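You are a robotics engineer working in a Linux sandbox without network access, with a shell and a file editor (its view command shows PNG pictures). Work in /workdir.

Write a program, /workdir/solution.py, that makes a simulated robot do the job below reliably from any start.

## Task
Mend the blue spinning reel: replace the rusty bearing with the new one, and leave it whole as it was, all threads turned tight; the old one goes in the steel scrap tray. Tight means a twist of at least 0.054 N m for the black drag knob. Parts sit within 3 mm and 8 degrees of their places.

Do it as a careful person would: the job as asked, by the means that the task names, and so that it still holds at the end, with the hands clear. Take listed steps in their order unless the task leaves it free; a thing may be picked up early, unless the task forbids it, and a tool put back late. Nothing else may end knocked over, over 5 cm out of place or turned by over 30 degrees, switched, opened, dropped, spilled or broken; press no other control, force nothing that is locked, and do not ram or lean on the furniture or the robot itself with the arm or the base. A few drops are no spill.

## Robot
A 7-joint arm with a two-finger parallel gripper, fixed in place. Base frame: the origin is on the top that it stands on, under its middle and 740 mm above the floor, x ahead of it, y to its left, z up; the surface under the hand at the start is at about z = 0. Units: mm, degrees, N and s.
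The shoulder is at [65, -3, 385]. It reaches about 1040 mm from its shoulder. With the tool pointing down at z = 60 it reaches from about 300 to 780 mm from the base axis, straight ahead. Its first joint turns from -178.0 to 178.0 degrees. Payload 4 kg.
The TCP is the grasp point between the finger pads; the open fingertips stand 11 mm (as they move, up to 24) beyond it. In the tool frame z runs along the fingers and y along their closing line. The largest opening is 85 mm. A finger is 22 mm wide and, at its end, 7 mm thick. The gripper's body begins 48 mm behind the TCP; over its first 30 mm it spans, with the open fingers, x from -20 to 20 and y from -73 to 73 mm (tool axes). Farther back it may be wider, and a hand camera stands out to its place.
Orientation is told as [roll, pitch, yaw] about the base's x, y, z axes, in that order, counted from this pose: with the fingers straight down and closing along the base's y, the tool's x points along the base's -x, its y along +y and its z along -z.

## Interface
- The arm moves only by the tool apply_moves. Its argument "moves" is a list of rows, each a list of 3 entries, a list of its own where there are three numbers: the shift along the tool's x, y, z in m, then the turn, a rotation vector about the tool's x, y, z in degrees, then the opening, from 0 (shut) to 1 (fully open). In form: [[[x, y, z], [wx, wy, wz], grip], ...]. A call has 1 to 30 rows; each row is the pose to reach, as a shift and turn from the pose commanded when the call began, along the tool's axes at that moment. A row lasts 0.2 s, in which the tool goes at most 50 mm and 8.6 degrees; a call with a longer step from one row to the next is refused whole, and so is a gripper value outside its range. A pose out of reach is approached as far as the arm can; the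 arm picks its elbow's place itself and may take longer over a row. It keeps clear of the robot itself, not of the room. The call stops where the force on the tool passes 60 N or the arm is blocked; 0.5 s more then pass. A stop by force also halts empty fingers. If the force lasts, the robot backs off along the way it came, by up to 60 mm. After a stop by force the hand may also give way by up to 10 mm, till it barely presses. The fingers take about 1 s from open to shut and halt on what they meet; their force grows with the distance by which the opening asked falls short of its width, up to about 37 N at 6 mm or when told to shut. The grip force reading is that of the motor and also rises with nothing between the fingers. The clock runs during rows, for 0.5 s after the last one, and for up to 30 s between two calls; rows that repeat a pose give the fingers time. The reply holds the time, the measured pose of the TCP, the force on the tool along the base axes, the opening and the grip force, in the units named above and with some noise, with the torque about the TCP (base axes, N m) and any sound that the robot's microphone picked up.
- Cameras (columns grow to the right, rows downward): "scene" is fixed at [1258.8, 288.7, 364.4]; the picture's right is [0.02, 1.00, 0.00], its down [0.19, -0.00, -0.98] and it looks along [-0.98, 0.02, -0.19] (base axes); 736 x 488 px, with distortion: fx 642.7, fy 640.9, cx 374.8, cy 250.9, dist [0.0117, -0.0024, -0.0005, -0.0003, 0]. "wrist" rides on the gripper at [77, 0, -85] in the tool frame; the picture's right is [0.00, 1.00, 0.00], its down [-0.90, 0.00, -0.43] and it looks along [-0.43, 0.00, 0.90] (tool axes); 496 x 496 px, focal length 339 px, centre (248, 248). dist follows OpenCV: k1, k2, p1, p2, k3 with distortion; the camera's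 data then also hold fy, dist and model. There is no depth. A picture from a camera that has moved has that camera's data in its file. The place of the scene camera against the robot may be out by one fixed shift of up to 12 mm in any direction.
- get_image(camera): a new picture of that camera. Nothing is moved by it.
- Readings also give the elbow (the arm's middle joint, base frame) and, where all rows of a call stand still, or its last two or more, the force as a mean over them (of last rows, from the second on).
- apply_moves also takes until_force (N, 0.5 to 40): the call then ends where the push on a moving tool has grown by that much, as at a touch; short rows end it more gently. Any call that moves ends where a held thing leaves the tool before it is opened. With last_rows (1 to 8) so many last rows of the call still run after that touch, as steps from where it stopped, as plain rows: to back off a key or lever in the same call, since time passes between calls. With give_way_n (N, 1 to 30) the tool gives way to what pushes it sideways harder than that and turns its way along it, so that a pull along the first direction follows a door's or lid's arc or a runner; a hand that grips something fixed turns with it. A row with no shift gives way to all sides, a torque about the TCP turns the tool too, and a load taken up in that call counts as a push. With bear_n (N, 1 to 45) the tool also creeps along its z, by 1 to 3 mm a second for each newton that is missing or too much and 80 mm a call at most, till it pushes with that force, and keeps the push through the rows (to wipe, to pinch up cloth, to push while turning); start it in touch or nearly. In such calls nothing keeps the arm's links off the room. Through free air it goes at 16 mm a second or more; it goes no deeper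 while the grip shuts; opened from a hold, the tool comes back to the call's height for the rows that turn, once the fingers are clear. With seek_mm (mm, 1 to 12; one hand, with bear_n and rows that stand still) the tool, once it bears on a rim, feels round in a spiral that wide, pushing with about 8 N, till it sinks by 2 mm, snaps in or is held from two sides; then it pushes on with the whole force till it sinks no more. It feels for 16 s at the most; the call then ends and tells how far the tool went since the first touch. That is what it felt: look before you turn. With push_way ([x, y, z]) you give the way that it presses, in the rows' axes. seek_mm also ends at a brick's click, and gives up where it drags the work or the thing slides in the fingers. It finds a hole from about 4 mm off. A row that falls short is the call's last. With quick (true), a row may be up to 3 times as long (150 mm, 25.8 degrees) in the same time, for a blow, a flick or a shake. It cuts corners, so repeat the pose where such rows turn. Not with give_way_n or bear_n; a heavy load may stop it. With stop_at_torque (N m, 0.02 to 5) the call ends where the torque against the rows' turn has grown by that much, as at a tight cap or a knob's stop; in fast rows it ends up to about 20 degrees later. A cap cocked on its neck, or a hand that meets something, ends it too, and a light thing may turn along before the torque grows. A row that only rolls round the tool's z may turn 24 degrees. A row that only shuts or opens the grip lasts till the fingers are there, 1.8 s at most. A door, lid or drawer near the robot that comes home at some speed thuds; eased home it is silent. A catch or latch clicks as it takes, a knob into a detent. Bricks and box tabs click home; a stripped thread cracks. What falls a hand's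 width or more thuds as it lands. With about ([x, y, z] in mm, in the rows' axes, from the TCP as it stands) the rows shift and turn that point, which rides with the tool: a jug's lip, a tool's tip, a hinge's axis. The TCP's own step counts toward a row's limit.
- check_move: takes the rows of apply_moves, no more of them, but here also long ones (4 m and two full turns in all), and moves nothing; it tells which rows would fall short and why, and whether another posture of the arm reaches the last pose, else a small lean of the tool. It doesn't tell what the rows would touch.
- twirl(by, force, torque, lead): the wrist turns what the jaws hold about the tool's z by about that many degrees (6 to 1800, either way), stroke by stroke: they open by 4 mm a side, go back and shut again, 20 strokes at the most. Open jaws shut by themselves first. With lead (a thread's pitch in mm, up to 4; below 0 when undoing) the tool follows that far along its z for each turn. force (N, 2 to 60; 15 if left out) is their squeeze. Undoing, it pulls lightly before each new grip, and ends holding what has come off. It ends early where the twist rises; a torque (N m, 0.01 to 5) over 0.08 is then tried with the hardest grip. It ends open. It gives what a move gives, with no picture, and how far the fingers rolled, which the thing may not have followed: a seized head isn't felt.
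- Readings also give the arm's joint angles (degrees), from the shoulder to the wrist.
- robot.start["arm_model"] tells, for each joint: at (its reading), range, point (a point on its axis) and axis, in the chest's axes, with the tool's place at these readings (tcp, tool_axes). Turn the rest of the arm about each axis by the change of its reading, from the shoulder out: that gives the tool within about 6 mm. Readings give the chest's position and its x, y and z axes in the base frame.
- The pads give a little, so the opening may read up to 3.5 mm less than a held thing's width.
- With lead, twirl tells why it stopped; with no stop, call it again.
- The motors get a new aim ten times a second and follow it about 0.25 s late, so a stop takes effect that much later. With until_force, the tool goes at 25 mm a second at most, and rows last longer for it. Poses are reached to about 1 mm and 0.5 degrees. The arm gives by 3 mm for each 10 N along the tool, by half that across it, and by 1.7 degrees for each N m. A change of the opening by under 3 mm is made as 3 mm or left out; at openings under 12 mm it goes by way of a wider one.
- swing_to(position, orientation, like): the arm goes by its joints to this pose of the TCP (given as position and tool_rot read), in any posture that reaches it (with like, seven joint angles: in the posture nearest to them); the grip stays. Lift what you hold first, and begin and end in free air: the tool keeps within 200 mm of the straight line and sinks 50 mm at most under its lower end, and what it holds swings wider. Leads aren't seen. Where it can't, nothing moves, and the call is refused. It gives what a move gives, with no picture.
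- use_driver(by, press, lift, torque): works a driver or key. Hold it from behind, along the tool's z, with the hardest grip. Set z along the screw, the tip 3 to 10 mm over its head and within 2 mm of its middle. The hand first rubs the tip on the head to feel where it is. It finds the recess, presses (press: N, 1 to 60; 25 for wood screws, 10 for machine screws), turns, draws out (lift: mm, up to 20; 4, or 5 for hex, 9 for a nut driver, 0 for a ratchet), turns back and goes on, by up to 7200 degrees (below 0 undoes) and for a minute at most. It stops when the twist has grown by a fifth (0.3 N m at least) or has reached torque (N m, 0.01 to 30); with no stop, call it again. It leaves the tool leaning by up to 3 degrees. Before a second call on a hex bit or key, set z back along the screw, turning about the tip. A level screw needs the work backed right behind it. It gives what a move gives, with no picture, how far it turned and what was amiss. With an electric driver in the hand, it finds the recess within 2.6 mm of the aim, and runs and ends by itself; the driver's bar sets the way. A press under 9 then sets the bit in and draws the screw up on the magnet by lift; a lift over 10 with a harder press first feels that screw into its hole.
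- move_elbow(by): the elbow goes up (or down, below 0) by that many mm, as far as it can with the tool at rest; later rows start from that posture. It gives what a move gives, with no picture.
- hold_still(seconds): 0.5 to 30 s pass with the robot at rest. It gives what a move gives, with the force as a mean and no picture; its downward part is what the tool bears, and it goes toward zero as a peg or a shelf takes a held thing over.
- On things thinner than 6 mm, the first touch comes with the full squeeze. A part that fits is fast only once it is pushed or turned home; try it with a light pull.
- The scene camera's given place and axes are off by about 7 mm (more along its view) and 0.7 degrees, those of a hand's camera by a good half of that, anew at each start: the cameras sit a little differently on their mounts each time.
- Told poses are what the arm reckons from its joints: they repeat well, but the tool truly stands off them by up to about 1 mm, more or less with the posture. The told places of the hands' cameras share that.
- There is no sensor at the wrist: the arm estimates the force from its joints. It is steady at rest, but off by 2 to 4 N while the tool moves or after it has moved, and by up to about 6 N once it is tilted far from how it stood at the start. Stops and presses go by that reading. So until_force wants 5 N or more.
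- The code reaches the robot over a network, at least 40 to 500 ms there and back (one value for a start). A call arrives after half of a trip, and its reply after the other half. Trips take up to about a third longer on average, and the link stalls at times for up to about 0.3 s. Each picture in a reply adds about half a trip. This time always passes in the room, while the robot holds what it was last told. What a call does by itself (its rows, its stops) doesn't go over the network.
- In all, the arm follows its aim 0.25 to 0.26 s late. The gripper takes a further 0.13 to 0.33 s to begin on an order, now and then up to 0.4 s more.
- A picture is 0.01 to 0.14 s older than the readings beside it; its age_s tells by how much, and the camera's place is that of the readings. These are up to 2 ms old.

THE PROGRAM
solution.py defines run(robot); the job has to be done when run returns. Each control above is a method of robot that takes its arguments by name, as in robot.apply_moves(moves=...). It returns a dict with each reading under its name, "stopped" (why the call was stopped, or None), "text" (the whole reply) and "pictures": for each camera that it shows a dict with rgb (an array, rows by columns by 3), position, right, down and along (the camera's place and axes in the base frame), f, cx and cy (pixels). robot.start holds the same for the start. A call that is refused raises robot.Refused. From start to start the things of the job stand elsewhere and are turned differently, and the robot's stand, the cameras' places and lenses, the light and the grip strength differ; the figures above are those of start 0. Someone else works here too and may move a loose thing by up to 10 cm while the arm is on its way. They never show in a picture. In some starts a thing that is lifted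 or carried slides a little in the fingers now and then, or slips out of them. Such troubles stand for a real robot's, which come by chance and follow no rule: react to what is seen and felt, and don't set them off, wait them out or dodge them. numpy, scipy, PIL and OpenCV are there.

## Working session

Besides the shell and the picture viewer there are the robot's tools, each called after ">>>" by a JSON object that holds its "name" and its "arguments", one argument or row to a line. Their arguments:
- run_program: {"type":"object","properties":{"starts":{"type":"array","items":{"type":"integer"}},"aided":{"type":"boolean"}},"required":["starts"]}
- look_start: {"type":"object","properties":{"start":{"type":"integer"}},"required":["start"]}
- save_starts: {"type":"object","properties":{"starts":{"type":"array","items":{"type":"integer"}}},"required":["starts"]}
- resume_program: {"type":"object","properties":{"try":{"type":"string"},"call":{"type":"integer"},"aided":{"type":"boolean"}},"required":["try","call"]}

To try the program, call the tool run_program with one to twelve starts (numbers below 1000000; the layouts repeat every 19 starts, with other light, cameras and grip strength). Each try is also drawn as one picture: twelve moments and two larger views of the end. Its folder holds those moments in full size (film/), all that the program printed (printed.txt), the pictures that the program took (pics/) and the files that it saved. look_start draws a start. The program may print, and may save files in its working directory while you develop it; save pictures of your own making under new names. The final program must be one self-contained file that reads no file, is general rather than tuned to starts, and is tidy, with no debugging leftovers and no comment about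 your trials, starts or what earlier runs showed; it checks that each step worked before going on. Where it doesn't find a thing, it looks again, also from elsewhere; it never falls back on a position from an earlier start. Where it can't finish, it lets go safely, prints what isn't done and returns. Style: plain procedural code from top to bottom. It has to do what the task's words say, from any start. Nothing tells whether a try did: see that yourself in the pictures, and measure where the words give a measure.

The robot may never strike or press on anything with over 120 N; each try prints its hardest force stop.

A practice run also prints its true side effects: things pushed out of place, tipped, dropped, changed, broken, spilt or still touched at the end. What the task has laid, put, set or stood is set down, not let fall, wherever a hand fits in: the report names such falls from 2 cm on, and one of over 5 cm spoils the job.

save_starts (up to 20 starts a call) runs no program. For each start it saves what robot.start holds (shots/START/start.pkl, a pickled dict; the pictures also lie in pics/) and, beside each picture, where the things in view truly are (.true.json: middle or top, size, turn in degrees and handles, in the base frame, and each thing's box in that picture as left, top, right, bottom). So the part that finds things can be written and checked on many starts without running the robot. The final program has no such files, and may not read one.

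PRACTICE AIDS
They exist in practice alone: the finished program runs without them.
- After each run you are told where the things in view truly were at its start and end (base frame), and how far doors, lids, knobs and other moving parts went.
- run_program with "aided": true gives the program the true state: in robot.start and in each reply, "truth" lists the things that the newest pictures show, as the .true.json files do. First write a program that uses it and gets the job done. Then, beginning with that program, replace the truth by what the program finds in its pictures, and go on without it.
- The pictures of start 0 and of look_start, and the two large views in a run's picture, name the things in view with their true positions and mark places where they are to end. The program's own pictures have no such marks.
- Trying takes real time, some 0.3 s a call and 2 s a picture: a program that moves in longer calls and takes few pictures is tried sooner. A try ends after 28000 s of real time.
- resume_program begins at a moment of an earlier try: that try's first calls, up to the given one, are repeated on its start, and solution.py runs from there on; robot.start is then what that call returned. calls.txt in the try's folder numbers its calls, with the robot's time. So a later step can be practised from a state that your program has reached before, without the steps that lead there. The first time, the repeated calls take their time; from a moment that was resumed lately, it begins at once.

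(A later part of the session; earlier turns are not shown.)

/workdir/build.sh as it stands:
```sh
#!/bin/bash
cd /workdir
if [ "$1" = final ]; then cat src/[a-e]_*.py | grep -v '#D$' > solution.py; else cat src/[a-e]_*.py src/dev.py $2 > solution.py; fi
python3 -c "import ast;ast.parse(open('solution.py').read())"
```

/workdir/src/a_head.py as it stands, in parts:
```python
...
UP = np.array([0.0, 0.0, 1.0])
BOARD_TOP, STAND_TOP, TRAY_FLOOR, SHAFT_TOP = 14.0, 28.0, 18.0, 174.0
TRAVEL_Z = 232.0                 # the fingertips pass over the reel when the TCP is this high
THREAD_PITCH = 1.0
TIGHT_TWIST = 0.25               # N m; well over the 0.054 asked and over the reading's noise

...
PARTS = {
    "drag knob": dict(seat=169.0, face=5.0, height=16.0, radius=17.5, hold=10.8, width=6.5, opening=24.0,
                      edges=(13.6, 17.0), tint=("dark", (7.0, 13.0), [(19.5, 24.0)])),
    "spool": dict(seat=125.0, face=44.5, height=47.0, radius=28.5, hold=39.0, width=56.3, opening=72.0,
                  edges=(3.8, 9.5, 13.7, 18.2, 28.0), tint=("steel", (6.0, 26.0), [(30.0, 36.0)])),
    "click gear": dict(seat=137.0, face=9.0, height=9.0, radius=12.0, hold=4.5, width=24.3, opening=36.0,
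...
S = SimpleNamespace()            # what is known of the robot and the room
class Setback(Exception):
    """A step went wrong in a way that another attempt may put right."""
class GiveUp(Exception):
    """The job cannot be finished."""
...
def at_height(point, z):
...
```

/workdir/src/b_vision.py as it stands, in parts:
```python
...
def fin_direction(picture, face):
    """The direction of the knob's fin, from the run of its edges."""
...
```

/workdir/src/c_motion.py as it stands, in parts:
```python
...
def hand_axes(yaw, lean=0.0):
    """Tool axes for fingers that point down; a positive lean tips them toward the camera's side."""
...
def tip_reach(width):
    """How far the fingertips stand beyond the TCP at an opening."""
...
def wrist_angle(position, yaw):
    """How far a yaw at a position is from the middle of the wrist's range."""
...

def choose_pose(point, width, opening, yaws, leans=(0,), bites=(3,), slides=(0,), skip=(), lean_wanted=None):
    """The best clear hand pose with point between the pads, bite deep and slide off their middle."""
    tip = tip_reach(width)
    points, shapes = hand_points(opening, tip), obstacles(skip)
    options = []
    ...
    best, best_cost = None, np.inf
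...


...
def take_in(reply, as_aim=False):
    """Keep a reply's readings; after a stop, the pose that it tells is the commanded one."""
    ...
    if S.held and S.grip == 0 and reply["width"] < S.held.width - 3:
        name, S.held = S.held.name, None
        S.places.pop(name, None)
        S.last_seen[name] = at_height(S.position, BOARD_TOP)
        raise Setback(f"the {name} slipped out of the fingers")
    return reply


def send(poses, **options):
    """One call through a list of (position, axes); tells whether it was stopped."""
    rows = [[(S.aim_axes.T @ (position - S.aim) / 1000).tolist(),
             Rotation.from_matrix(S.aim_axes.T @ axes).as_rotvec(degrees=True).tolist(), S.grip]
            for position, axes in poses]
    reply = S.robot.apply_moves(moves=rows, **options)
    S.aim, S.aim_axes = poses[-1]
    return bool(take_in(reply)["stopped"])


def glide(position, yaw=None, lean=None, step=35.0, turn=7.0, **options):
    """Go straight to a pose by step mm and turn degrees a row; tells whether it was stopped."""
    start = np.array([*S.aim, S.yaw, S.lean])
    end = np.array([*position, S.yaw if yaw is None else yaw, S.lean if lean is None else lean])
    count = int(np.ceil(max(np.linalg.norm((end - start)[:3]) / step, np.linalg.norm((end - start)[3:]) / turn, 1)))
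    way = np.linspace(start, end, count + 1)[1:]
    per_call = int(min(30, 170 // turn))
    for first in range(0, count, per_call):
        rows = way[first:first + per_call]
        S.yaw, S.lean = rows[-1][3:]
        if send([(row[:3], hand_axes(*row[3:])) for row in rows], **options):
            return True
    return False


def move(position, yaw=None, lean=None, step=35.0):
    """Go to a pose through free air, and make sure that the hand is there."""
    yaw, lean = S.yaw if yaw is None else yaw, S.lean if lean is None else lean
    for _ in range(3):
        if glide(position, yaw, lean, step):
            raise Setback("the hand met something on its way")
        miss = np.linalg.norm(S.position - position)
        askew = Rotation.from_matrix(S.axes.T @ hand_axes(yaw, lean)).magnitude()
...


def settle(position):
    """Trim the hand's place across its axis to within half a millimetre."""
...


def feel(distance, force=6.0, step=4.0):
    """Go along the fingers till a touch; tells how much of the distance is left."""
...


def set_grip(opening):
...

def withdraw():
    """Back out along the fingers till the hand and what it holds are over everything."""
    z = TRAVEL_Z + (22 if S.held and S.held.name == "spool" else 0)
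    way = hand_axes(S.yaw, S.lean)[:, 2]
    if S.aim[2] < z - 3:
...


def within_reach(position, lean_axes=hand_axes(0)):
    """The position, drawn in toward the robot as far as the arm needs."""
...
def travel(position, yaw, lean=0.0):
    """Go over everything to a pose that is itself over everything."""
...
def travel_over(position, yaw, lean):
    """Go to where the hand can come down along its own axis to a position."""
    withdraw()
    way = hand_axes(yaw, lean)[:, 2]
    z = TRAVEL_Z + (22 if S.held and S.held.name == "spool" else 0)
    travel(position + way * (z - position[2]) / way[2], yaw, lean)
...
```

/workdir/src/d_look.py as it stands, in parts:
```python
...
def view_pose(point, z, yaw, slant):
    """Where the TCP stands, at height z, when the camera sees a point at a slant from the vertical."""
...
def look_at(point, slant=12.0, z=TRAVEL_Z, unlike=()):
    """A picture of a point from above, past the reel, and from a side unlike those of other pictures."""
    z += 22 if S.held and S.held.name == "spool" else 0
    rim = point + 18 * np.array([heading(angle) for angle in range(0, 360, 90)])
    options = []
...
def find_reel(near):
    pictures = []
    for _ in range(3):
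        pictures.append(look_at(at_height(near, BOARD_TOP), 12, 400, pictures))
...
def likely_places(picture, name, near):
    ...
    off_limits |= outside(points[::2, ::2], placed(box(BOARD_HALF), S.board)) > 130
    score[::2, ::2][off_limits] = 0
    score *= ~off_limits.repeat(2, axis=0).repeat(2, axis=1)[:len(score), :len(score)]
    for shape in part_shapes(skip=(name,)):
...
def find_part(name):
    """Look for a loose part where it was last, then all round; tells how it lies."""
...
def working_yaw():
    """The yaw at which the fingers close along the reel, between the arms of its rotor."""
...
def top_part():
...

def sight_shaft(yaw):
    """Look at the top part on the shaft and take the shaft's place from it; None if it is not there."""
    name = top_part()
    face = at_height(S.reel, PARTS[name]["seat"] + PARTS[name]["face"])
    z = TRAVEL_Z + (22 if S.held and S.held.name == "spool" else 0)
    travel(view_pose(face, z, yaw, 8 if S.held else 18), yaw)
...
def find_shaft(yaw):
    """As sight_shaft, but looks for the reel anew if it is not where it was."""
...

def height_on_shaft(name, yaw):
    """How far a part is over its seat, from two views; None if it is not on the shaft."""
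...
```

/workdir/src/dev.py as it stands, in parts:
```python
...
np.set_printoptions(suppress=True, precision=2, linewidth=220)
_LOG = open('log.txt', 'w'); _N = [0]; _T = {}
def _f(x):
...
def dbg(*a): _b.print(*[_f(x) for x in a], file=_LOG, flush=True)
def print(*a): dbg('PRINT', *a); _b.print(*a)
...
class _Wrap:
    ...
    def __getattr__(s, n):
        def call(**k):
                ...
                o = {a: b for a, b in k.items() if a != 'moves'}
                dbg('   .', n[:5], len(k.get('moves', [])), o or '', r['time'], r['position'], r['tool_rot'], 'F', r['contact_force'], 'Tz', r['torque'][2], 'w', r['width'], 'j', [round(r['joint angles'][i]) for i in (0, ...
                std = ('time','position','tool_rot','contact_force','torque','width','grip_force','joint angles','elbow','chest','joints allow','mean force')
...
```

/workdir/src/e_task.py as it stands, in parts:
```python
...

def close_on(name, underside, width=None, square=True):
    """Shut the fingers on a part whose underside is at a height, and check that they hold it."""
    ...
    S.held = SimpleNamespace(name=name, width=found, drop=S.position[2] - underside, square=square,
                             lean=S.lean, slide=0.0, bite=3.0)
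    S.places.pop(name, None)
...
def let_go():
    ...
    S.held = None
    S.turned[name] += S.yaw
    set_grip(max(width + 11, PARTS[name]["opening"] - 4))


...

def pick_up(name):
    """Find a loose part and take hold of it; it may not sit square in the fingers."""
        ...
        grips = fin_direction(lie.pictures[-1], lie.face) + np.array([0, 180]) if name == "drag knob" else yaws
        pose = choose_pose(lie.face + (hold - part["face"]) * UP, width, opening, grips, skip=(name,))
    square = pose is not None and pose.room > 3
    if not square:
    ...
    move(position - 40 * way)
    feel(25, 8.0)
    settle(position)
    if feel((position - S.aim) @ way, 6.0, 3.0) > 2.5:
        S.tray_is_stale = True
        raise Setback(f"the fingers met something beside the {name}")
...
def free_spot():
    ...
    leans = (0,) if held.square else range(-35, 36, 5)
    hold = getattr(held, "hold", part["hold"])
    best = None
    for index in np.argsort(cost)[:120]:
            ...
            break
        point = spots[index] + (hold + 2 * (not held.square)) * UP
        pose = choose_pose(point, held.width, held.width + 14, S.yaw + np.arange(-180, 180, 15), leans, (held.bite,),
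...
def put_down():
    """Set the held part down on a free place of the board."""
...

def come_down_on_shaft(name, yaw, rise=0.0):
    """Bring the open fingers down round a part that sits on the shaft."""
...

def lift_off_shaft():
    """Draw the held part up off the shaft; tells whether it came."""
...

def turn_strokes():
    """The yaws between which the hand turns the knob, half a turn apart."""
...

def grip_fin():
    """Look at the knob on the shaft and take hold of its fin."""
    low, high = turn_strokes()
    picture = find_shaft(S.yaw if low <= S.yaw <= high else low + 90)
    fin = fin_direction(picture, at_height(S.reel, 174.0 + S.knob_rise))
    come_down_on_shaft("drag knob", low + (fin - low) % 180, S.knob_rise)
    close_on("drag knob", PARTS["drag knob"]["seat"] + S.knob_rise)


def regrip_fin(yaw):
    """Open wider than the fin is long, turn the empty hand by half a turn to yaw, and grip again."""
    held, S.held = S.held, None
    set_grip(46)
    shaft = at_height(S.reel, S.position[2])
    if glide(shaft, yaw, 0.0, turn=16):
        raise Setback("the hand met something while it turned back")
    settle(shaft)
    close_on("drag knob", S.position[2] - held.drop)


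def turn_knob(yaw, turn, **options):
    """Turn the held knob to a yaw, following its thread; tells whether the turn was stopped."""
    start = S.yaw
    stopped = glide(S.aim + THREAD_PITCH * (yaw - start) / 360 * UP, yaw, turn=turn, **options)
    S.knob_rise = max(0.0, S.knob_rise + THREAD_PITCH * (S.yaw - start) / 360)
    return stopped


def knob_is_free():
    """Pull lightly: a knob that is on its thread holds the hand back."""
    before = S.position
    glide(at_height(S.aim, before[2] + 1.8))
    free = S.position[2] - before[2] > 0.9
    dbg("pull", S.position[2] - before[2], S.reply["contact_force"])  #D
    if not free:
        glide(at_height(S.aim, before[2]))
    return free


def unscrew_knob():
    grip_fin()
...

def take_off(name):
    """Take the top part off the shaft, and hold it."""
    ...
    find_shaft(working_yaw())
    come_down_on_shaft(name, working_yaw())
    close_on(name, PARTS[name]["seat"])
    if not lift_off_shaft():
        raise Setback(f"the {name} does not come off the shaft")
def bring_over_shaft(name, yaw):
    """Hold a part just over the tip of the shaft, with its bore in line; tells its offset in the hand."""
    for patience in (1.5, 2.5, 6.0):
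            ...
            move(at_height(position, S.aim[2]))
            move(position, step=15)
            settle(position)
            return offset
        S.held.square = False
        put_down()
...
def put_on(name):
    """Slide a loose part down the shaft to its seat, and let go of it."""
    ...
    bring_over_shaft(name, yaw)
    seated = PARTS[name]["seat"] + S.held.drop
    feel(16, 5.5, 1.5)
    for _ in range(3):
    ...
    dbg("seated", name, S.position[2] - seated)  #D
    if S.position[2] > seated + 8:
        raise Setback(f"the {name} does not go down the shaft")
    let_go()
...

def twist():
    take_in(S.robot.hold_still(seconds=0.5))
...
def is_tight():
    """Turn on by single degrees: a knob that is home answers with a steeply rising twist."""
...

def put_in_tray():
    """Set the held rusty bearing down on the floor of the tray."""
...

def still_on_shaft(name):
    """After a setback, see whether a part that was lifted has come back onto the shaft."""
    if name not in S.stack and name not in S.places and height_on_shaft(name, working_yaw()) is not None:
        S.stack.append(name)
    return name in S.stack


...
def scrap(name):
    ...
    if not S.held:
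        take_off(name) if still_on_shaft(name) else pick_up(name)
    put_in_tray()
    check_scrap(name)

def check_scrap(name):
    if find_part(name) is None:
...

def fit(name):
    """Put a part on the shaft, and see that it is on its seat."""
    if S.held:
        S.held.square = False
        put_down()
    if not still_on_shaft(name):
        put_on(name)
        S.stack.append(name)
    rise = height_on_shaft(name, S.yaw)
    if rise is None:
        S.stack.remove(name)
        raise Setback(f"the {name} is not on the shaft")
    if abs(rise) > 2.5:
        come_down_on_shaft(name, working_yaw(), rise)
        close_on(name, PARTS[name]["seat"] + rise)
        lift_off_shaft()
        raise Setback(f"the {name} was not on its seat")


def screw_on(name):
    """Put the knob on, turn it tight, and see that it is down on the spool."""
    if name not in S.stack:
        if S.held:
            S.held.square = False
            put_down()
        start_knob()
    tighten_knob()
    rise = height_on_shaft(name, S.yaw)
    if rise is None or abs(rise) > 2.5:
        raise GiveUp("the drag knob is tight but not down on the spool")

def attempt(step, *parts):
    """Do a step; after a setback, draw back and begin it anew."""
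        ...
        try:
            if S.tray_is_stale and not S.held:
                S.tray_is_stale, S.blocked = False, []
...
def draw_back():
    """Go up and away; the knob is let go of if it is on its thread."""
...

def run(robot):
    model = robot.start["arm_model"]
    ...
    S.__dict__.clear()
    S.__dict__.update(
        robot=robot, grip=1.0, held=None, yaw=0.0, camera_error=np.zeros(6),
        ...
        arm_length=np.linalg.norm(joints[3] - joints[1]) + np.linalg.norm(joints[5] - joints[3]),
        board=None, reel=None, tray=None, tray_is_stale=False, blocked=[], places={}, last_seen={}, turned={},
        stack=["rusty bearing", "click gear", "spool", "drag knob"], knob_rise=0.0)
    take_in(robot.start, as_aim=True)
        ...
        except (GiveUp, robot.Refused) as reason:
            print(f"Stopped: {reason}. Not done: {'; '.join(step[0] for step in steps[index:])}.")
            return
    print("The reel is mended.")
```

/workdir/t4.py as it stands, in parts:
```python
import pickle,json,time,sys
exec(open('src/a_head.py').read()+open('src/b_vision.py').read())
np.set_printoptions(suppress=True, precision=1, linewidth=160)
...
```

```bash
cd /workdir; python3 - <<'EOF'
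import re
def sub(path, old, new, count=1):
    s = open(path).read()
    assert old in s, (path, old[:60])
    open(path, 'w').write(s.replace(old, new) if count == 0 else s.replace(old, new, count))
def cut(path, first, last, new):
    s = open(path).read()
    i, j = s.index(first), s.index(last)
    open(path, 'w').write(s[:i] + new + s[j:])

A, C, D, E = 'src/a_head.py', 'src/c_motion.py', 'src/d_look.py', 'src/e_task.py'
sub(A, "TIGHT_TWIST = 0.25 ", "TIGHT_TWIST = 0.3  ")
cut(C, 'def send(poses', 'def move(position', '''def send(poses, **options):
    """One call through a list of (position, axes); tells whether it was stopped."""
    rows, turn = [], np.zeros(3)
    for position, axes in poses:
        before, turn = turn, Rotation.from_matrix(S.aim_axes.T @ axes).as_rotvec(degrees=True)
        if np.linalg.norm(turn - before) > 180:              # keep counting on past half a turn
            turn *= 1 - 360 / np.linalg.norm(turn)
        rows.append([(S.aim_axes.T @ (position - S.aim) / 1000).tolist(), turn.tolist(), S.grip])
    reply = S.robot.apply_moves(moves=rows, **options)
    S.aim, S.aim_axes = poses[-1]
    return bool(take_in(reply)["stopped"])


def follow(way, **options):
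    """Go through rows of x, y, z, yaw and lean; tells whether it was stopped."""
    for first in range(0, len(way), 30):
        rows = way[first:first + 30]
        S.yaw, S.lean = rows[-1][3:]
        if send([(row[:3], hand_axes(*row[3:])) for row in rows], **options):
            return True
    return False


def glide(position, yaw=None, lean=None, step=35.0, turn=7.5, **options):
    """Go straight to a pose by step mm and turn degrees a row; tells whether it was stopped."""
    start = np.array([*S.aim, S.yaw, S.lean])
    end = np.array([*position, S.yaw if yaw is None else yaw, S.lean if lean is None else lean])
    count = int(np.ceil(max(np.linalg.norm((end - start)[:3]) / step, np.linalg.norm((end - start)[3:]) / turn, 1)))
    return follow(np.linspace(start, end, count + 1)[1:], **options)


''')
cut(C, 'def settle(position)', 'def feel(', '')
cut(C, 'def withdraw()', 'def within_reach', '''def travel_height():
    return TRAVEL_Z + (22 if S.held and S.held.name == "spool" else 0)


def withdraw():
    """Back out along the fingers till the hand and what it holds are over everything."""
    way = hand_axes(S.yaw, S.lean)[:, 2]
    if S.aim[2] < travel_height() - 3:
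        move(S.aim + way * (travel_height() - S.aim[2]) / way[2], step=25)


def raise_elbow():
    """The elbow wanders sideways as the hand turns to and fro; bring it back up."""
    if abs(S.reply["joint angles"][2]) > 55:
        take_in(S.robot.move_elbow(by=250), as_aim=True)


''')
sub(C, '''    withdraw()
    if abs(S.lean) > 2:''', '''    withdraw()
    raise_elbow()
    if abs(S.lean) > 2:''')
sub(C, '''    withdraw()
    way = hand_axes(yaw, lean)[:, 2]
    z = TRAVEL_Z + (22 if S.held and S.held.name == "spool" else 0)
    travel(position + way * (z - position[2]) / way[2], yaw, lean)''', '''    way = hand_axes(yaw, lean)[:, 2]
    travel(position + way * (travel_height() - position[2]) / way[2], yaw, lean)''')
sub(C, '''leans=(0,), bites=(3,), slides=(0,), skip=(), lean_wanted=None):''', '''leans=(0,), bites=(3,), slides=(0,), skip=(), lean_wanted=None):''')
sub(D, '''    z += 22 if S.held and S.held.name == "spool" else 0
''', '''    z = max(z, travel_height())
''')
sub(D, '''    z = TRAVEL_Z + (22 if S.held and S.held.name == "spool" else 0)
    travel(view_pose(face, z, yaw, 8 if S.held else 18), yaw)''', '''    travel(view_pose(face, travel_height(), yaw, 8 if S.held else 18), yaw)''')
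sub(D, '''    score[::2, ::2][off_limits] = 0
''', '')

sub(E, '''def close_on(name, underside, width=None, square=True):''', '''def close_on(name, underside, width=None, square=True):''')
sub(E, "lean=S.lean, slide=0.0, bite=3.0)", 'lean=S.lean, slide=0.0, bite=3.0, hold=PARTS[name]["hold"], offset=np.zeros(3))')
sub(E, '''    hold = getattr(held, "hold", part["hold"])
''', '')
sub(E, "point = spots[index] + (hold + 2", "point = spots[index] + (held.hold + 2")
sub(E, '''    feel(25, 8.0)
    settle(position)
    if feel((position - S.aim) @ way, 6.0, 3.0) > 2.5:
''', '''    if not reach_down(position):
''')
sub(E, '''def pick_up(name):''', '''def reach_down(position):
    """Bring the open fingers down along their axis to a position; tells whether nothing was in the way."""
    way = hand_axes(S.yaw, S.lean)[:, 2]
    return any(feel((position - S.aim) @ way, 7.0) < 2 for _ in range(2))


def pick_up(name):''')
sub(E, '''        pose = choose_pose(lie.face + (hold - part["face"]) * UP, width, opening, grips, skip=(name,))
''', '''        point = lie.face + (hold - part["face"]) * UP
        if name in S.parked_at and name != "drag knob":      # the same way round, so that it goes back as it was
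            pose = choose_pose(point, width, opening, [S.parked_at[name]], skip=(name,))
        if pose is None or pose.room <= 3:
            pose = choose_pose(point, width, opening, grips, skip=(name,))
''')
sub(E, '''    S.turned[name] += S.yaw
''', '''    S.turned[name] += S.yaw
    S.parked_at[name] = S.yaw
''')
cut(E, 'def come_down_on_shaft', 'def lift_off_shaft', '''def grip_position(name, rise):
    """Where the TCP stands to grip a part that sits on the shaft, rise over its seat."""
    part = PARTS[name]
    return at_height(S.reel, part["seat"] + rise + part["hold"] - 3 + tip_reach(part["width"]))


def grip_on_shaft(name, yaw, rise=0.0):
    """Bring the open fingers down round a part that sits on the shaft, and shut them."""
    position = grip_position(name, rise)
    travel_over(position, yaw, 0.0)
    set_grip(PARTS[name]["opening"])
    move(at_height(position, max(position[2] + 14, SHAFT_TOP + 32)))
    if not reach_down(position):
        raise Setback(f"the fingers met something beside the {name}")
    close_on(name, PARTS[name]["seat"] + rise)


''')
cut(E, 'def grip_fin()', 'def take_off(', '''def grip_fin():
    """Look at the knob on the shaft and take hold of its fin."""
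    low, high = turn_strokes()
    picture = find_shaft(S.yaw if low <= S.yaw <= high else low + 90)
    fin = fin_direction(picture, at_height(S.reel, face_height("drag knob")))
    grip_on_shaft("drag knob", low + (fin - low) % 180, S.knob_rise)


def regrip_fin(yaw):
    """Open wider than the fin is long, turn the empty hand by half a turn to yaw, and grip again."""
    S.held = None
    set_grip(46)
    raise_elbow()
    if glide(grip_position("drag knob", S.knob_rise), yaw, 0.0, turn=20):
        raise Setback("the hand met something while it turned back")
    close_on("drag knob", PARTS["drag knob"]["seat"] + S.knob_rise)


def turn_knob(yaw, turn, press=0.0, **options):
    """Turn the held knob about the shaft to a yaw, following its thread; tells whether it was stopped."""
    start, z = S.yaw, S.position[2] - press
    shaft = S.aim + S.aim_axes @ S.held.offset
    yaws = np.linspace(start, yaw, int(np.ceil(abs(yaw - start) / turn)) + 2)[1:]
    way = [[*at_height(shaft - hand_axes(a) @ S.held.offset, z + THREAD_PITCH * (a - start) / 360), a, 0.0] for a in yaws]
    stopped = follow(np.array(way), **options)
    S.knob_rise = float(np.clip(S.knob_rise + THREAD_PITCH * (S.yaw - start) / 360, 0, THREAD_LENGTH))
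    return stopped


def knob_is_free():
    """Pull lightly: a knob that is on its thread holds the hand back."""
    before = S.position[2]
    glide(at_height(S.aim, before + 2.6))
    dbg("pull", S.position[2] - before, S.reply["contact_force"], S.knob_rise)  #D
    return S.position[2] - before > 0.8


def unscrew_knob():
    grip_fin()
    low, high = turn_strokes()
    for _ in range(20):
        if turn_knob(high, 18):
            raise Setback("the drag knob does not turn")
        if S.knob_rise > THREAD_LENGTH - 1 and knob_is_free() and lift_off_shaft():
            return
        regrip_fin(low)
    raise GiveUp("the drag knob does not come off")


''')
sub(E, '''    come_down_on_shaft(name, working_yaw())
    close_on(name, PARTS[name]["seat"])
''', '''    grip_on_shaft(name, working_yaw())
''')
sub(E, '''        come_down_on_shaft(name, working_yaw(), rise)
        close_on(name, PARTS[name]["seat"] + rise)
''', '''        grip_on_shaft(name, working_yaw(), rise)
''')
sub(E, '''            move(position, step=15)
            settle(position)
            return offset
''', '''            move(position, step=15)
            S.held.offset = S.aim_axes.T @ offset
            return
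''')
sub(E, "with its bore in line; tells its offset in the hand.", "with its bore in line.")
cut(E, 'def twist()', 'def put_in_tray', '''def is_tight(slack):
    """Turn on by single degrees: a knob that is home answers with a twist well over the slack reading."""
    for _ in range(3):
        twist = take_in(S.robot.hold_still(seconds=0.5))["torque"][2] - max(slack, 0.0)
        dbg("twist", S.yaw, twist, slack, S.reply["width"], S.knob_rise)  #D
        if twist > TIGHT_TWIST:
            print(f"The drag knob is tight: {twist:.2f} N m.")
            return True
        glide(S.aim, S.yaw - 1.5, turn=0.75)
    return False


def start_knob():
    """Set the knob on the shaft and turn it till its thread has caught."""
    low, high = turn_strokes()
    bring_over_shaft("drag knob", lambda: high + 15)
    if feel(13, 5.5, 1.0) == 0:
        raise Setback("the drag knob did not meet the shaft")
    dbg("knob touch", S.position[2] - S.held.drop)  #D
    S.knob_rise = THREAD_LENGTH
    glide(S.aim - 1.5 * UP)
    if turn_knob(low - 15, 7.5, press=1.5) or knob_is_free():
        raise Setback("the thread of the drag knob did not catch")
    S.stack.append("drag knob")


def tighten_knob():
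    if not S.held:
        grip_fin()
    low, high = turn_strokes()
    slack = S.reply["torque"][2]
    for _ in range(30):
        if S.yaw < low + 1:
            regrip_fin(S.yaw + 180)
            slack = S.reply["torque"][2]
        if turn_knob(low, 15 if S.knob_rise > 1.2 else 4, stop_at_torque=TIGHT_TWIST) and is_tight(slack):
            S.knob_rise = 0.0
            let_go()
            withdraw()
            return
    raise GiveUp("the drag knob does not come tight")


''')
sub(E, '''        take_off(name) if still_on_shaft(name) else pick_up(name)
''', '''        if still_on_shaft(name):
            take_off(name)
        else:
            pick_up(name)
''')
sub(E, '''def run(robot):''', '''def leave():
    """Set down what is still in the hand, and take the hand clear of everything."""
    for _ in range(3):
        try:
            draw_back()
            if S.held:
                put_down()
            move(within_reach(at_height(S.aim, max(S.aim[2], 330))), lean=0.0)
            return
        except (Setback, GiveUp, S.robot.Refused) as reason:
            print(reason)
    if S.held:
        feel(S.aim[2], 6.0)
        let_go()
        draw_back()


def run(robot):''')
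sub(E, '''            print(f"Stopped: {reason}. Not done: {'; '.join(step[0] for step in steps[index:])}.")
            return
    print("The reel is mended.")''', '''            print(f"Stopped: {reason}. Not done: {'; '.join(step[0] for step in steps[index:])}.")
            break
    else:
        print("The reel is mended.")
    leave()''')
sub(E, "places={}, last_seen={}, turned={},\n        stack", "places={}, last_seen={}, turned={},\n        parked_at={}, stack")
sub(A, "THREAD_PITCH = 1.0", "THREAD_PITCH, THREAD_LENGTH = 1.0, 5.0")
sub(D, '''def sight_shaft(yaw):''', '''def face_height(name):
    """How high a part's face is when the part is on the shaft."""
    return PARTS[name]["seat"] + PARTS[name]["face"] + (S.knob_rise if name == "drag knob" else 0.0)


def sight_shaft(yaw):''')
sub(D, '''    name = top_part()
    face = at_height(S.reel, PARTS[name]["seat"] + PARTS[name]["face"])
''', '''    name = top_part()
    face = at_height(S.reel, face_height(name))
''')
sub('src/dev.py', "o or '', r['time'],", "o or '', r['time'], '(%d)' % (_tm.time() - _T0),")
sub('src/dev.py', "_N = [0];", "_N = [0]; _T0 = _tm.time();")
EOF
./build.sh; python3 -m pyflakes solution.py 2>/dev/null | head; grep -n "settle\|come_down" solution.py
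```

```text
(no output)
```

```bash
cd /workdir; cat > ed.py <<'EOF'
def sub(path, old, new, count=1):
    s = open(path).read()
    assert old in s, (path, old[:60])
    open(path, 'w').write(s.replace(old, new) if count == 0 else s.replace(old, new, count))
def cut(path, first, last, new):
    s = open(path).read()
    i = s.index(first); j = s.index(last, i)
    open(path, 'w').write(s[:i] + new + s[j:])
A, B, C, D, E = 'src/a_head.py', 'src/b_vision.py', 'src/c_motion.py', 'src/d_look.py', 'src/e_task.py'
EOF
python3 - <<'EOF'
from ed import *
for f in (D, E): sub(f, 'S.knob_rise', 'S.rise', 0)
sub(E, 'knob_rise=0.0', 'rise=0.0, lost=None')
cut(D, 'def face_height(name)', 'def sight_shaft', '''def top_face():
    """The middle of the face of the top part on the shaft."""
    return at_height(S.reel, PARTS[top_part()]["seat"] + PARTS[top_part()]["face"] + S.rise)


''')
sub(D, '''    name = top_part()
    face = at_height(S.reel, face_height(name))
''', '''    name, face = top_part(), top_face()
''')
sub(E, 'at_height(S.reel, face_height("drag knob"))', 'top_face()')
sub(C, '''        name, S.held = S.held.name, None
        S.places.pop(name, None)
        S.last_seen[name] = at_height(S.position, BOARD_TOP)
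        raise Setback(f"the {name} slipped out of the fingers")''', '''        S.lost, S.held = S.held.name, None
        S.last_seen[S.lost] = at_height(S.position, BOARD_TOP)
        raise Setback(f"the {S.lost} slipped out of the fingers")''')
cut(E, 'def grip_position(', 'def turn_strokes', '''def grip_position():
    """Where the TCP stands to grip the top part on the shaft."""
    part = PARTS[top_part()]
    return at_height(S.reel, part["seat"] + S.rise + part["hold"] - 3 + tip_reach(part["width"]))


def grip_top_part(yaw):
    """Bring the open fingers down round the top part on the shaft, and shut them."""
    name, position = top_part(), grip_position()
    travel_over(position, yaw, 0.0)
    set_grip(PARTS[name]["opening"])
    move(at_height(position, max(position[2] + 14, SHAFT_TOP + 32)))
    if not reach_down(position):
        raise Setback(f"the fingers met something beside the {name}")
    close_on(name, PARTS[name]["seat"] + S.rise)


def lift_off_shaft():
    """Draw the held part up off the shaft; tells whether it came."""
    for _ in range(3):
        if feel(S.aim[2] - S.held.drop - SHAFT_TOP - 6, 7.0) < 1:
            S.stack.pop()
            S.rise = 0.0
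            return True
    return False


''')
sub(E, '''grip_on_shaft("drag knob", low + (fin - low) % 180, S.rise)''', 'grip_top_part(low + (fin - low) % 180)')
sub(E, 'grip_position("drag knob", S.rise)', 'grip_position()')
sub(E, 'grip_on_shaft(name, working_yaw())', 'grip_top_part(working_yaw())')
sub(E, '''    seated = PARTS[name]["seat"] + S.held.drop
''', '''    S.stack.append(name)
    seated = PARTS[name]["seat"] + S.held.drop
''')
sub(E, '''    if S.position[2] > seated + 8:
        raise Setback''', '''    if S.position[2] > seated + 8 and lift_off_shaft():
        raise Setback''')
cut(E, '    S.rise = THREAD_LENGTH\n', 'def put_in_tray', '''    S.stack.append("drag knob")
    S.rise = THREAD_LENGTH
    turn_knob(low - 15, 7.5, press=1.5)
    if knob_is_free() and lift_off_shaft():
        raise Setback("the thread of the drag knob did not catch")


def tighten_knob():
    if not S.held:
        grip_fin()
    low, high = turn_strokes()
    slack = S.reply["torque"][2]
    for _ in range(18):
        if S.yaw < low + 1:
            regrip_fin(S.yaw + 180)
            slack = S.reply["torque"][2]
        if turn_knob(low, 15 if S.rise > 1.2 else 4, stop_at_torque=TIGHT_TWIST) and is_tight(slack):
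            S.rise = 0.0
            let_go()
            withdraw()
            return
    if knob_is_free():
        lift_off_shaft()
    raise Setback("the drag knob does not come tight")


''')
cut(E, 'def still_on_shaft', 'def check_scrap', '''def look_on_shaft(name):
    """See whether a part is on the shaft and how far over its seat, and keep both; tells whether it is."""
    rise = height_on_shaft(name, S.yaw)
    S.stack = [other for other in S.stack if other != name] + [name] * (rise is not None)
    S.rise = max(0.0, rise or 0.0)
    return rise is not None


def remove(name):
    """Take a part off the reel and park it."""
    if name in S.stack:
        take_off(name)
    if S.held:
        put_down()
    elif find_part(name) is None:
        raise GiveUp(f"the {name} is lost")


def scrap(name):
    """Bring the rusty bearing into the tray, and see that it lies there."""
    if name in S.stack:
        take_off(name)
    if not S.held:
        pick_up(name)
    put_in_tray()
    check_scrap(name)


''')
cut(E, 'def fit(name)', 'def attempt', '''def fit(name):
    """Put a part on the shaft, and see that it is on its seat."""
    if S.held:
        put_down()
    if name not in S.stack:
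        put_on(name)
    if not look_on_shaft(name):
        raise Setback(f"the {name} is not on the shaft")
    if S.rise > 2.5:
        take_off(name)
        raise Setback(f"the {name} was not on its seat")
    S.rise = 0.0


def screw_on(name):
    """Put the knob on, turn it tight, and see that it is down on the spool."""
    if S.held:
        put_down()
    if name not in S.stack:
        start_knob()
    tighten_knob()
    if not look_on_shaft(name):
        raise Setback("the drag knob is not on the shaft")
    if S.rise > 2.5:
        unscrew_knob()
        raise Setback("the drag knob was tight but not down on the spool")


''')
sub(E, '''            if S.tray_is_stale and not S.held:''', '''            if S.lost:
                look_on_shaft(S.lost)
                S.lost = None
            if S.tray_is_stale and not S.held:''')
sub(D, '''    pictures = []
    for slant in (24, -2):''', '''    pictures = []
    for slant in (24, -2):''')
EOF
./build.sh; sed -n '/^def start_knob/,/^def put_in_tray/p' solution.py; grep -n "still_on_shaft\|grip_on_shaft\|face_height" solution.py; which pyflakes pylint flake8
```

```text
def start_knob():
    """Set the knob on the shaft and turn it till its thread has caught."""
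    low, high = turn_strokes()
    bring_over_shaft("drag knob", lambda: high + 15)
    if feel(13, 5.5, 1.0) == 0:
        raise Setback("the drag knob did not meet the shaft")
    dbg("knob touch", S.position[2] - S.held.drop)  #D
    S.stack.append("drag knob")
    S.rise = THREAD_LENGTH
    turn_knob(low - 15, 7.5, press=1.5)
    if knob_is_free() and lift_off_shaft():
        raise Setback("the thread of the drag knob did not catch")


def tighten_knob():
    if not S.held:
        grip_fin()
    low, high = turn_strokes()
    slack = S.reply["torque"][2]
    for _ in range(18):
        if S.yaw < low + 1:
            regrip_fin(S.yaw + 180)
            slack = S.reply["torque"][2]
        if turn_knob(low, 15 if S.rise > 1.2 else 4, stop_at_torque=TIGHT_TWIST) and is_tight(slack):
            S.rise = 0.0
            let_go()
            withdraw()
            return
    if knob_is_free():
        lift_off_shaft()
    raise Setback("the drag knob does not come tight")


def put_in_tray():which: no pyflakes in (/usr/local/sbin:/usr/local/bin:/usr/sbin:/usr/bin:/sbin:/bin)
which: no pylint in (/usr/local/sbin:/usr/local/bin:/usr/sbin:/usr/bin:/sbin:/bin)
which: no flake8 in (/usr/local/sbin:/usr/local/bin:/usr/sbin:/usr/bin:/sbin:/bin)
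```

```bash
cd /workdir; python3 - <<'EOF'
from ed import *
sub(D, '''def height_on_shaft(name, yaw):''', '''def height_on_shaft(name):''')
sub(D, '''    pictures = []
    for slant in (24, -2):''', '''    pictures, yaw = [], S.yaw if abs(wrist_angle(face, S.yaw)) < 130 else working_yaw()
    for slant in (24, -2):''')
sub(E, 'height_on_shaft(name, S.yaw)', 'height_on_shaft(name)')
EOF
cat > lint.py <<'EOF'
import ast, builtins, symtable, sys, re
src = open('solution.py').read()
top = symtable.symtable(src, 's', 'exec')
defined = {s.get_name() for s in top.get_symbols() if s.is_assigned() or s.is_imported() or s.is_namespace()}
used = set()
def walk(t):
    for s in t.get_symbols():
        if s.is_global() and s.is_referenced() or (t is top and s.is_referenced()):
            used.add(s.get_name())
            if s.get_name() not in defined and not hasattr(builtins, s.get_name()): print('UNDEFINED', s.get_name(), t.get_name())
        elif t is not top and s.is_local() and s.is_assigned() and not s.is_referenced() and s.get_name() != '_' and not any(s.get_name() in [x.get_name() for x in c.get_symbols()] for c in t.get_children()): print('unused local', s.get_name(), t.get_name())
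    for c in t.get_children(): walk(c)
walk(top)
print('unused', sorted(defined - used - {'run'}))
tree = ast.parse(src)
sigs = {n.name: n for n in tree.body if isinstance(n, ast.FunctionDef)}
for n in ast.walk(tree):
    if isinstance(n, ast.Call) and isinstance(n.func, ast.Name) and n.func.id in sigs and not any(isinstance(a, ast.Starred) for a in n.args):
        a = sigs[n.func.id].args
        if a.vararg: continue
        names = [x.arg for x in a.args]; need = names[:len(names) - len(a.defaults)]
        given = set(names[:len(n.args)]) | {k.arg for k in n.keywords}
        if len(n.args) > len(names) or not set(need) <= given or (not a.kwarg and not given - {None} <= set(names)): print('BAD CALL', n.func.id, n.lineno)
attrs = set(re.findall(r'\bS\.(\w+)', src)); sets = set(re.findall(r'\b(\w+)=', src[src.index('S.__dict__.update'):][:900]))
print('S attrs not initialised', sorted(attrs - sets))
print('long lines', [i + 1 for i, l in enumerate(src.split('\n')) if len(l) > 125 and '#D' not in l][:20])
EOF
./build.sh; python3 lint.py
```

```text
unused local rise fit_face
unused local length tray_walls
unused local width tray_walls
unused local z turn_knob
unused local shaft turn_knob
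unused local high tighten_knob
unused local __init__ _Wrap
unused local __getattr__ _Wrap
unused local std call
unused []
S attrs not initialised ['__dict__', 'aim', 'aim_axes', 'axes', 'lean', 'position', 'reply']
long lines [1354, 1356, 1366, 1367, 1369]
```

>>> {"name": "run_program", "arguments": {
  "starts": [0,12],
  "aided": true
}}

```text
start 0: the program ran to its end; ended at 478 s after 267 calls; force stops 0; side effects: none; picture: runs/013_start0/film.png
truly, at the start (base frame, mm): new bearing middle [489.0, 397.0, 18.0], turned 172.0 degrees; spool with green line middle [407.0, 315.0, 148.0], turned 45.0 degrees; black drag knob middle [407.0, 315.0, 177.0], turned 45.0 degrees; scrap top [573.0, 435.0, 18.0], turned -73.0 degrees; spinning reel leaflet middle [137.0, 423.0, 133.0], turned 40.0 degrees; blue spinning reel middle [368.0, 305.0, 94.0], turned 45.0 degrees; reel service board middle [410.0, 297.0, 7.0], turned 45.0 degrees
truly, at the end (base frame, mm): new bearing middle [526.0, 376.0, 18.0], turned -164.0 degrees; brass click gear middle [536.0, 317.0, 18.0], turned 45.0 degrees; spool with green line middle [422.0, 176.0, 38.0], turned 45.0 degrees; black drag knob middle [498.0, 241.0, 22.0], turned 87.0 degrees; rusty bearing middle [572.0, 436.0, 22.0], turned 75.0 degrees; scrap top [573.0, 435.0, 18.0], turned -73.0 degrees; steel scrap tray middle [573.0, 435.0, 24.0], turned -73.0 degrees; blue spinning reel middle [368.0, 305.0, 94.0], turned 45.0 degrees; reel service board middle [410.0, 297.0, 7.0], turned 45.0 degrees
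the click gear slipped out of the fingers; trying again
the arm does not reach its aim; trying again
the arm does not reach its aim; trying again
there is no room to grip the new bearing; trying again
the arm does not reach its aim; trying again
the arm does not reach its aim; trying again
the arm does not reach its aim; trying again
the arm does not reach its aim; trying again
Stopped: too many attempts failed. Not done: fit the new bearing; fit the click gear; fit the spool; screw the drag knob tight.
the arm does not reach its aim
the arm does not reach its aim
the arm does not reach its aim

start 12: the program ran to its end; ended at 523 s after 295 calls; force stops 0; side effects: none; picture: runs/013_start12/film.png
truly, at the start (base frame, mm): new bearing middle [613.0, 285.0, 18.0], turned 117.0 degrees; spool with green line middle [548.0, 173.0, 148.0], turned 45.0 degrees; black drag knob middle [548.0, 173.0, 177.0], turned 45.0 degrees; scrap top [758.0, 167.0, 15.0], turned 60.0 degrees; blue spinning reel middle [510.0, 164.0, 94.0], turned 45.0 degrees; reel service board middle [552.0, 156.0, 7.0], turned 45.0 degrees
truly, at the end (base frame, mm): new bearing middle [642.0, 405.0, 4.0], turned -171.0 degrees; brass click gear middle [544.0, 38.0, 18.0], turned 73.0 degrees; spool with green line middle [648.0, 203.0, 38.0], turned 75.0 degrees; black drag knob middle [601.0, 66.0, 22.0], turned 65.0 degrees; rusty bearing middle [758.0, 169.0, 20.0], turned 46.0 degrees; scrap top [758.0, 167.0, 15.0], turned 60.0 degrees; spinning reel leaflet middle [410.0, 399.0, 133.0], turned 54.0 degrees; blue spinning reel middle [510.0, 163.0, 94.0], turned 45.0 degrees; steel scrap tray middle [759.0, 166.0, 21.0], turned 60.0 degrees;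 reel service board middle [551.0, 155.0, 7.0], turned 45.0 degrees
the fingers closed to 0.0 mm and missed the new bearing; trying again
the new bearing slipped out of the fingers; trying again
there is no room to grip the new bearing; trying again
there is no room to grip the new bearing; trying again
there is no room to grip the new bearing; trying again
there is no room to grip the new bearing; trying again
there is no room to grip the new bearing; trying again
Stopped: too many attempts failed. Not done: fit the new bearing; fit the click gear; fit the spool; screw the drag knob tight.
```

```bash
cd /workdir; ls -la --time-style=full-iso runs/013_start*/{p001.pkl,log.txt} | awk '{print $7,$9}'; grep -v -E "^   \.|touch$|^PIC" runs/013_start0/log.txt | cut -c1-200
```

```text
21:35:51.146322604 runs/013_start0/log.txt
21:17:36.912538638 runs/013_start0/p001.pkl
21:36:32.693884101 runs/013_start12/log.txt
21:17:36.781303084 runs/013_start12/p001.pkl
===== find the reel, the tray and the new bearing
board 0.92 [414.85 296.25  45.  ] reel 1.36 [408.91 310.95  45.  ]
cal 0.88 [409.78 312.09 174.  ]
cal 0.74 [409.23 318.6  174.  ]
cal 0.87 [409.73 312.16 174.  ]
cal 0.90 [409.7  311.84 174.  ]
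cal 0.87 [402.72 312.85 174.  ]
calibrated [ -4.26  -0.05   0.78  -0.03  -0.05   0.02 406.58 315.15] [ 0.07  0.21  0.16 -0.05  0.08  0.   -0.28  0.11 -0.13 -0.21 -1.06 -0.01  0.19 -0.11 -0.17  0.08]
tray 1.00 [573.87 438.94 110.  ]
tray again 1.00 [573.85 437.66 110.  ]
  likely new bearing 1.05 [490.64 398.05  23.  ]
  lie new bearing 1.24 1.36 [490.54 398.29  23.  ] 0 0
  is_part new bearing [490.54 398.29  23.  ] [0. 0. 1.] [0.85 0.84] [0.85 0.84]
===== take off the drag knob
  is_part drag knob [406.72 315.32 174.  ] [0. 0. 1.] [0.57] [0.58]
pull 0.00 [3.5, 2.1, -4.5] 4.24
pull 0.10 [2.2, -1.9, -6.7] 4.74
pull 2.80 [0.9, -1.9, -1.8] 5.00
spot drag knob [499.7  239.69  14.  ] offset=[ 0.   0.  21.4] yaw=267.29 lean=0 slide=0.00 bite=3.00 room=15.06 cost=1.80
  taken 0 2633
===== take off the spool
  is_part spool [407.   315.02 169.5 ] [0. 0. 1.] [0.5] [0.6]
spot spool [421.92 176.05  14.  ] offset=[ 0.    0.   17.04] yaw=135.00 lean=0 slide=0.00 bite=3.00 room=33.36 cost=0.00
  taken 0 5032
===== take off the click gear
  is_part click gear [406.72 315.18 146.  ] [0. 0. 1.] [0.48] [0.74]
spot click gear [535.06 317.47  14.  ] offset=[ 0.    0.   21.09] yaw=135.00 lean=0 slide=0.00 bite=3.00 room=17.50 cost=0.00
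  taken 0 2109
     >> stopped in row 3: the held thing left the tool; the commanded pose is now the measured one
PRINT the click gear slipped out of the fingers; trying again
height on shaft click gear [ 1.37 -0.6  -6.  ]
  is_part click gear [408.09 314.58 140.  ] [0. 0. 1.] [0.45 0.48] [-0.04  0.  ]
  likely click gear 1.12 [536.16 318.24  23.  ]
  lie click gear 1.21 1.33 [536.26 318.02  21.  ] 0 0
  is_part click gear [536.26 318.02  21.  ] [0. 0. 1.] [0.83 0.8 ] [0.88 0.79]
===== put the rusty bearing in the scrap tray
  is_part rusty bearing [407.13 315.07 137.  ] [0. 0. 1.] [0.54] [0.52]
tray 1.00 [572.95 437.03 110.  ]
tray pose [572.95 437.03  43.9 ] offset=[ 0.   0.  21.4] yaw=165.00 lean=0 slide=0.00 bite=3.00 room=9.07 cost=13.06
tray near 0.94 [573.98 436.79 100.  ]
  likely rusty bearing 0.83 [572.09 437.57  23.  ]
  likely rusty bearing 0.48 [490.7 398.3  23. ]
  lie rusty bearing 1.00 1.12 [572.15 437.35  25.  ] 0 0
  is_part rusty bearing [572.15 437.35  25.  ] [0. 0. 1.] [0.8  0.79] [0.39 0.5 ]
tray 0.95 [572.58 436.33 110.  ]
===== fit the new bearing
  likely new bearing 1.11 [489.58 398.96  23.  ]
  lie new bearing 1.32 1.44 [489.54 398.89  21.  ] 0 0
  is_part new bearing [489.54 398.89  21.  ] [0. 0. 1.] [0.89 0.9 ] [0.91 0.89]
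grasp new bearing False offset=[ 6.  -0.  22.9] yaw=180 lean=0 slide=-6 bite=1.50 room=5.31 cost=45.49
  is_part new bearing [490.43 398.13  23.  ] [0. 0. 1.] [0.84 0.87] [0.95 0.83]
spot new bearing [499.7  366.96  14.  ] offset=[ 8.56  4.94 21.51] yaw=210.00 lean=-10 slide=-6 bite=1.50 room=14.73 cost=30.58
  taken 0 1789
  likely new bearing 1.12 [497.8  367.03  23.  ]
  lie new bearing 1.25 1.37 [497.88 366.86  21.  ] 0 0
  is_part new bearing [497.88 366.86  21.  ] [0. 0. 1.] [0.9 0.8] [0.91 0.8 ]
grasp new bearing False offset=[ 2.34  1.35 24.98] yaw=210 lean=-20 slide=6 bite=0 room=19.53 cost=83.00
     >> out of reach, approached as far as the arm can: row 3 (row 3: the arm is stretched; short by 0.0 mm and 5.0 degrees)
     >> out of reach, approached as far as the arm can: row 1 (row 1: joint 4 at its end (1 is at the shoulder); short by 0.0 mm and 5.0 degrees)
     >> out of reach, approached as far as the arm can: row 1 (row 1: joint 4 at its end (1 is at the shoulder); short by 1.0 mm and 5.0 degrees)
PRINT the arm does not reach its aim; trying again
  likely new bearing 1.11 [497.69 366.98  23.  ]
  lie new bearing 1.25 1.37 [497.86 366.84  21.  ] 0 0
  is_part new bearing [497.86 366.84  21.  ] [0. 0. 1.] [0.89 0.82] [0.9 0.8]
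grasp new bearing False offset=[ 2.34  1.35 24.98] yaw=210 lean=-20 slide=6 bite=0 room=19.53 cost=83.00
     >> out of reach, approached as far as the arm can: row 3 (row 3: the arm is stretched; short by 0.0 mm and 5.0 degrees)
     >> out of reach, approached as far as the arm can: row 1 (row 1: the arm is stretched; short by 1.0 mm and 5.0 degrees)
     >> out of reach, approached as far as the arm can: row 1 (row 1: the arm is stretched; short by 1.0 mm and 5.0 degrees)
PRINT the arm does not reach its aim; trying again
  likely new bearing 1.12 [497.75 366.8   23.  ]
  lie new bearing 1.20 1.32 [497.76 366.2   19.  ] 0 0
  is_part new bearing [497.76 366.2   19.  ] [0. 0. 1.] [0.86 0.79] [0.85 0.73]
PRINT there is no room to grip the new bearing; trying again
  likely new bearing 1.11 [497.82 366.92  23.  ]
  lie new bearing 1.27 1.39 [497.74 366.78  21.  ] 0 0
  is_part new bearing [497.74 366.78  21.  ] [0. 0. 1.] [0.9  0.83] [0.91 0.82]
grasp new bearing False offset=[ 2.34  1.35 24.98] yaw=210 lean=-20 slide=6 bite=0 room=19.54 cost=83.00
     >> out of reach, approached as far as the arm can: row 3 (row 3: joint 4 at its end (1 is at the shoulder); short by 0.0 mm and 5.0 degrees)
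     >> out of reach, approached as far as the arm can: row 1 (row 1: joint 4 at its end (1 is at the shoulder); short by 1.0 mm and 5.0 degrees)
     >> out of reach, approached as far as the arm can: row 1 (row 1: joint 4 at its end (1 is at the shoulder); short by 1.0 mm and 5.0 degrees)
PRINT the arm does not reach its aim; trying again
  likely new bearing 1.12 [497.73 366.89  23.  ]
  lie new bearing 1.25 1.37 [497.93 366.75  21.  ] 0 0
  is_part new bearing [497.93 366.75  21.  ] [0. 0. 1.] [0.88 0.82] [0.9 0.8]
grasp new bearing False offset=[ 2.34  1.35 24.98] yaw=210 lean=-20 slide=6 bite=0 room=19.42 cost=83.00
     >> out of reach, approached as far as the arm can: row 3 (row 3: joint 4 at its end (1 is at the shoulder); short by 0.0 mm and 5.0 degrees)
     >> out of reach, approached as far as the arm can: row 1 (row 1: joint 4 at its end (1 is at the shoulder); short by 1.0 mm and 5.0 degrees)
     >> out of reach, approached as far as the arm can: row 1 (row 1: joint 4 at its end (1 is at the shoulder); short by 1.0 mm and 5.0 degrees)
PRINT the arm does not reach its aim; trying again
  likely new bearing 1.10 [497.9  367.11  23.  ]
  lie new bearing 1.23 1.35 [498.15 367.02  23.  ] 0 0
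  is_part new bearing [498.15 367.02  23.  ] [0. 0. 1.] [0.88 0.8 ] [0.89 0.78]
grasp new bearing False offset=[ 5.47  3.16 23.57] yaw=210 lean=-15 slide=0 bite=0 room=17.95 cost=60.00
  is_part new bearing [499.09 367.16  23.  ] [0. 0. 1.] [0.72 0.76] [0.85 0.73]
spot new bearing [485.56 352.82  14.  ] offset=[ 8.93  5.16 22.11] yaw=210.00 lean=-25 slide=0 bite=0 room=16.22 cost=18.33
     >> out of reach, approached as far as the arm can: row 3 (row 3: joint 4 at its end (1 is at the shoulder); short by 0.0 mm and 5.0 degrees)
     >> out of reach, approached as far as the arm can: row 1 (row 1: joint 4 at its end (1 is at the shoulder); short by 0.0 mm and 6.0 degrees)
     >> out of reach, approached as far as the arm can: row 1 (row 1: joint 4 at its end (1 is at the shoulder); short by 0.0 mm and 6.0 degrees)
PRINT the arm does not reach its aim; trying again
spot new bearing [485.56 352.82  14.  ] offset=[ 8.95  5.13 22.11] yaw=209.83 lean=-25 slide=0 bite=0 room=16.24 cost=18.33
     >> out of reach, approached as far as the arm can: row 3 (row 3: joint 4 at its end (1 is at the shoulder); short by 0.0 mm and 6.0 degrees)
     >> out of reach, approached as far as the arm can: row 1 (row 1: joint 4 at its end (1 is at the shoulder); short by 0.0 mm and 6.0 degrees)
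     >> out of reach, approached as far as the arm can: row 1 (row 1: joint 4 at its end (1 is at the shoulder); short by 0.0 mm and 6.0 degrees)
PRINT the arm does not reach its aim; trying again
PRINT Stopped: too many attempts failed. Not done: fit the new bearing; fit the click gear; fit the spool; screw the drag knob tight.
spot new bearing [485.56 352.82  14.  ] offset=[ 8.93  5.15 22.11] yaw=209.97 lean=-25 slide=0 bite=0 room=16.23 cost=18.33
     >> out of reach, approached as far as the arm can: row 3 (row 3: joint 4 at its end (1 is at the shoulder); short by 0.0 mm and 6.0 degrees)
     >> out of reach, approached as far as the arm can: row 1 (row 1: joint 4 at its end (1 is at the shoulder); short by 0.0 mm and 6.0 degrees)
     >> out of reach, approached as far as the arm can: row 1 (row 1: joint 4 at its end (1 is at the shoulder); short by 0.0 mm and 6.0 degrees)
PRINT the arm does not reach its aim
spot new bearing [485.56 352.82  14.  ] offset=[ 8.95  5.12 22.11] yaw=209.75 lean=-25 slide=0 bite=0 room=16.24 cost=18.33
     >> out of reach, approached as far as the arm can: row 3 (row 3: joint 4 at its end (1 is at the shoulder); short by 1.0 mm and 6.0 degrees)
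     >> out of reach, approached as far as the arm can: row 1 (row 1: joint 4 at its end (1 is at the shoulder); short by 0.0 mm and 6.0 degrees)
     >> out of reach, approached as far as the arm can: row 1 (row 1: joint 4 at its end (1 is at the shoulder); short by 0.0 mm and 6.0 degrees)
PRINT the arm does not reach its aim
spot new bearing [485.56 352.82  14.  ] offset=[ 8.93  5.16 22.11] yaw=210.00 lean=-25 slide=0 bite=0 room=16.22 cost=18.33
     >> out of reach, approached as far as the arm can: row 3 (row 3: joint 4 at its end (1 is at the shoulder); short by 0.0 mm and 6.0 degrees)
     >> out of reach, approached as far as the arm can: row 1 (row 1: joint 4 at its end (1 is at the shoulder); short by 1.0 mm and 6.0 degrees)
     >> out of reach, approached as far as the arm can: row 1 (row 1: joint 4 at its end (1 is at the shoulder); short by 0.0 mm and 6.0 degrees)
PRINT the arm does not reach its aim
CPU 80.96 wall 1095.94
```

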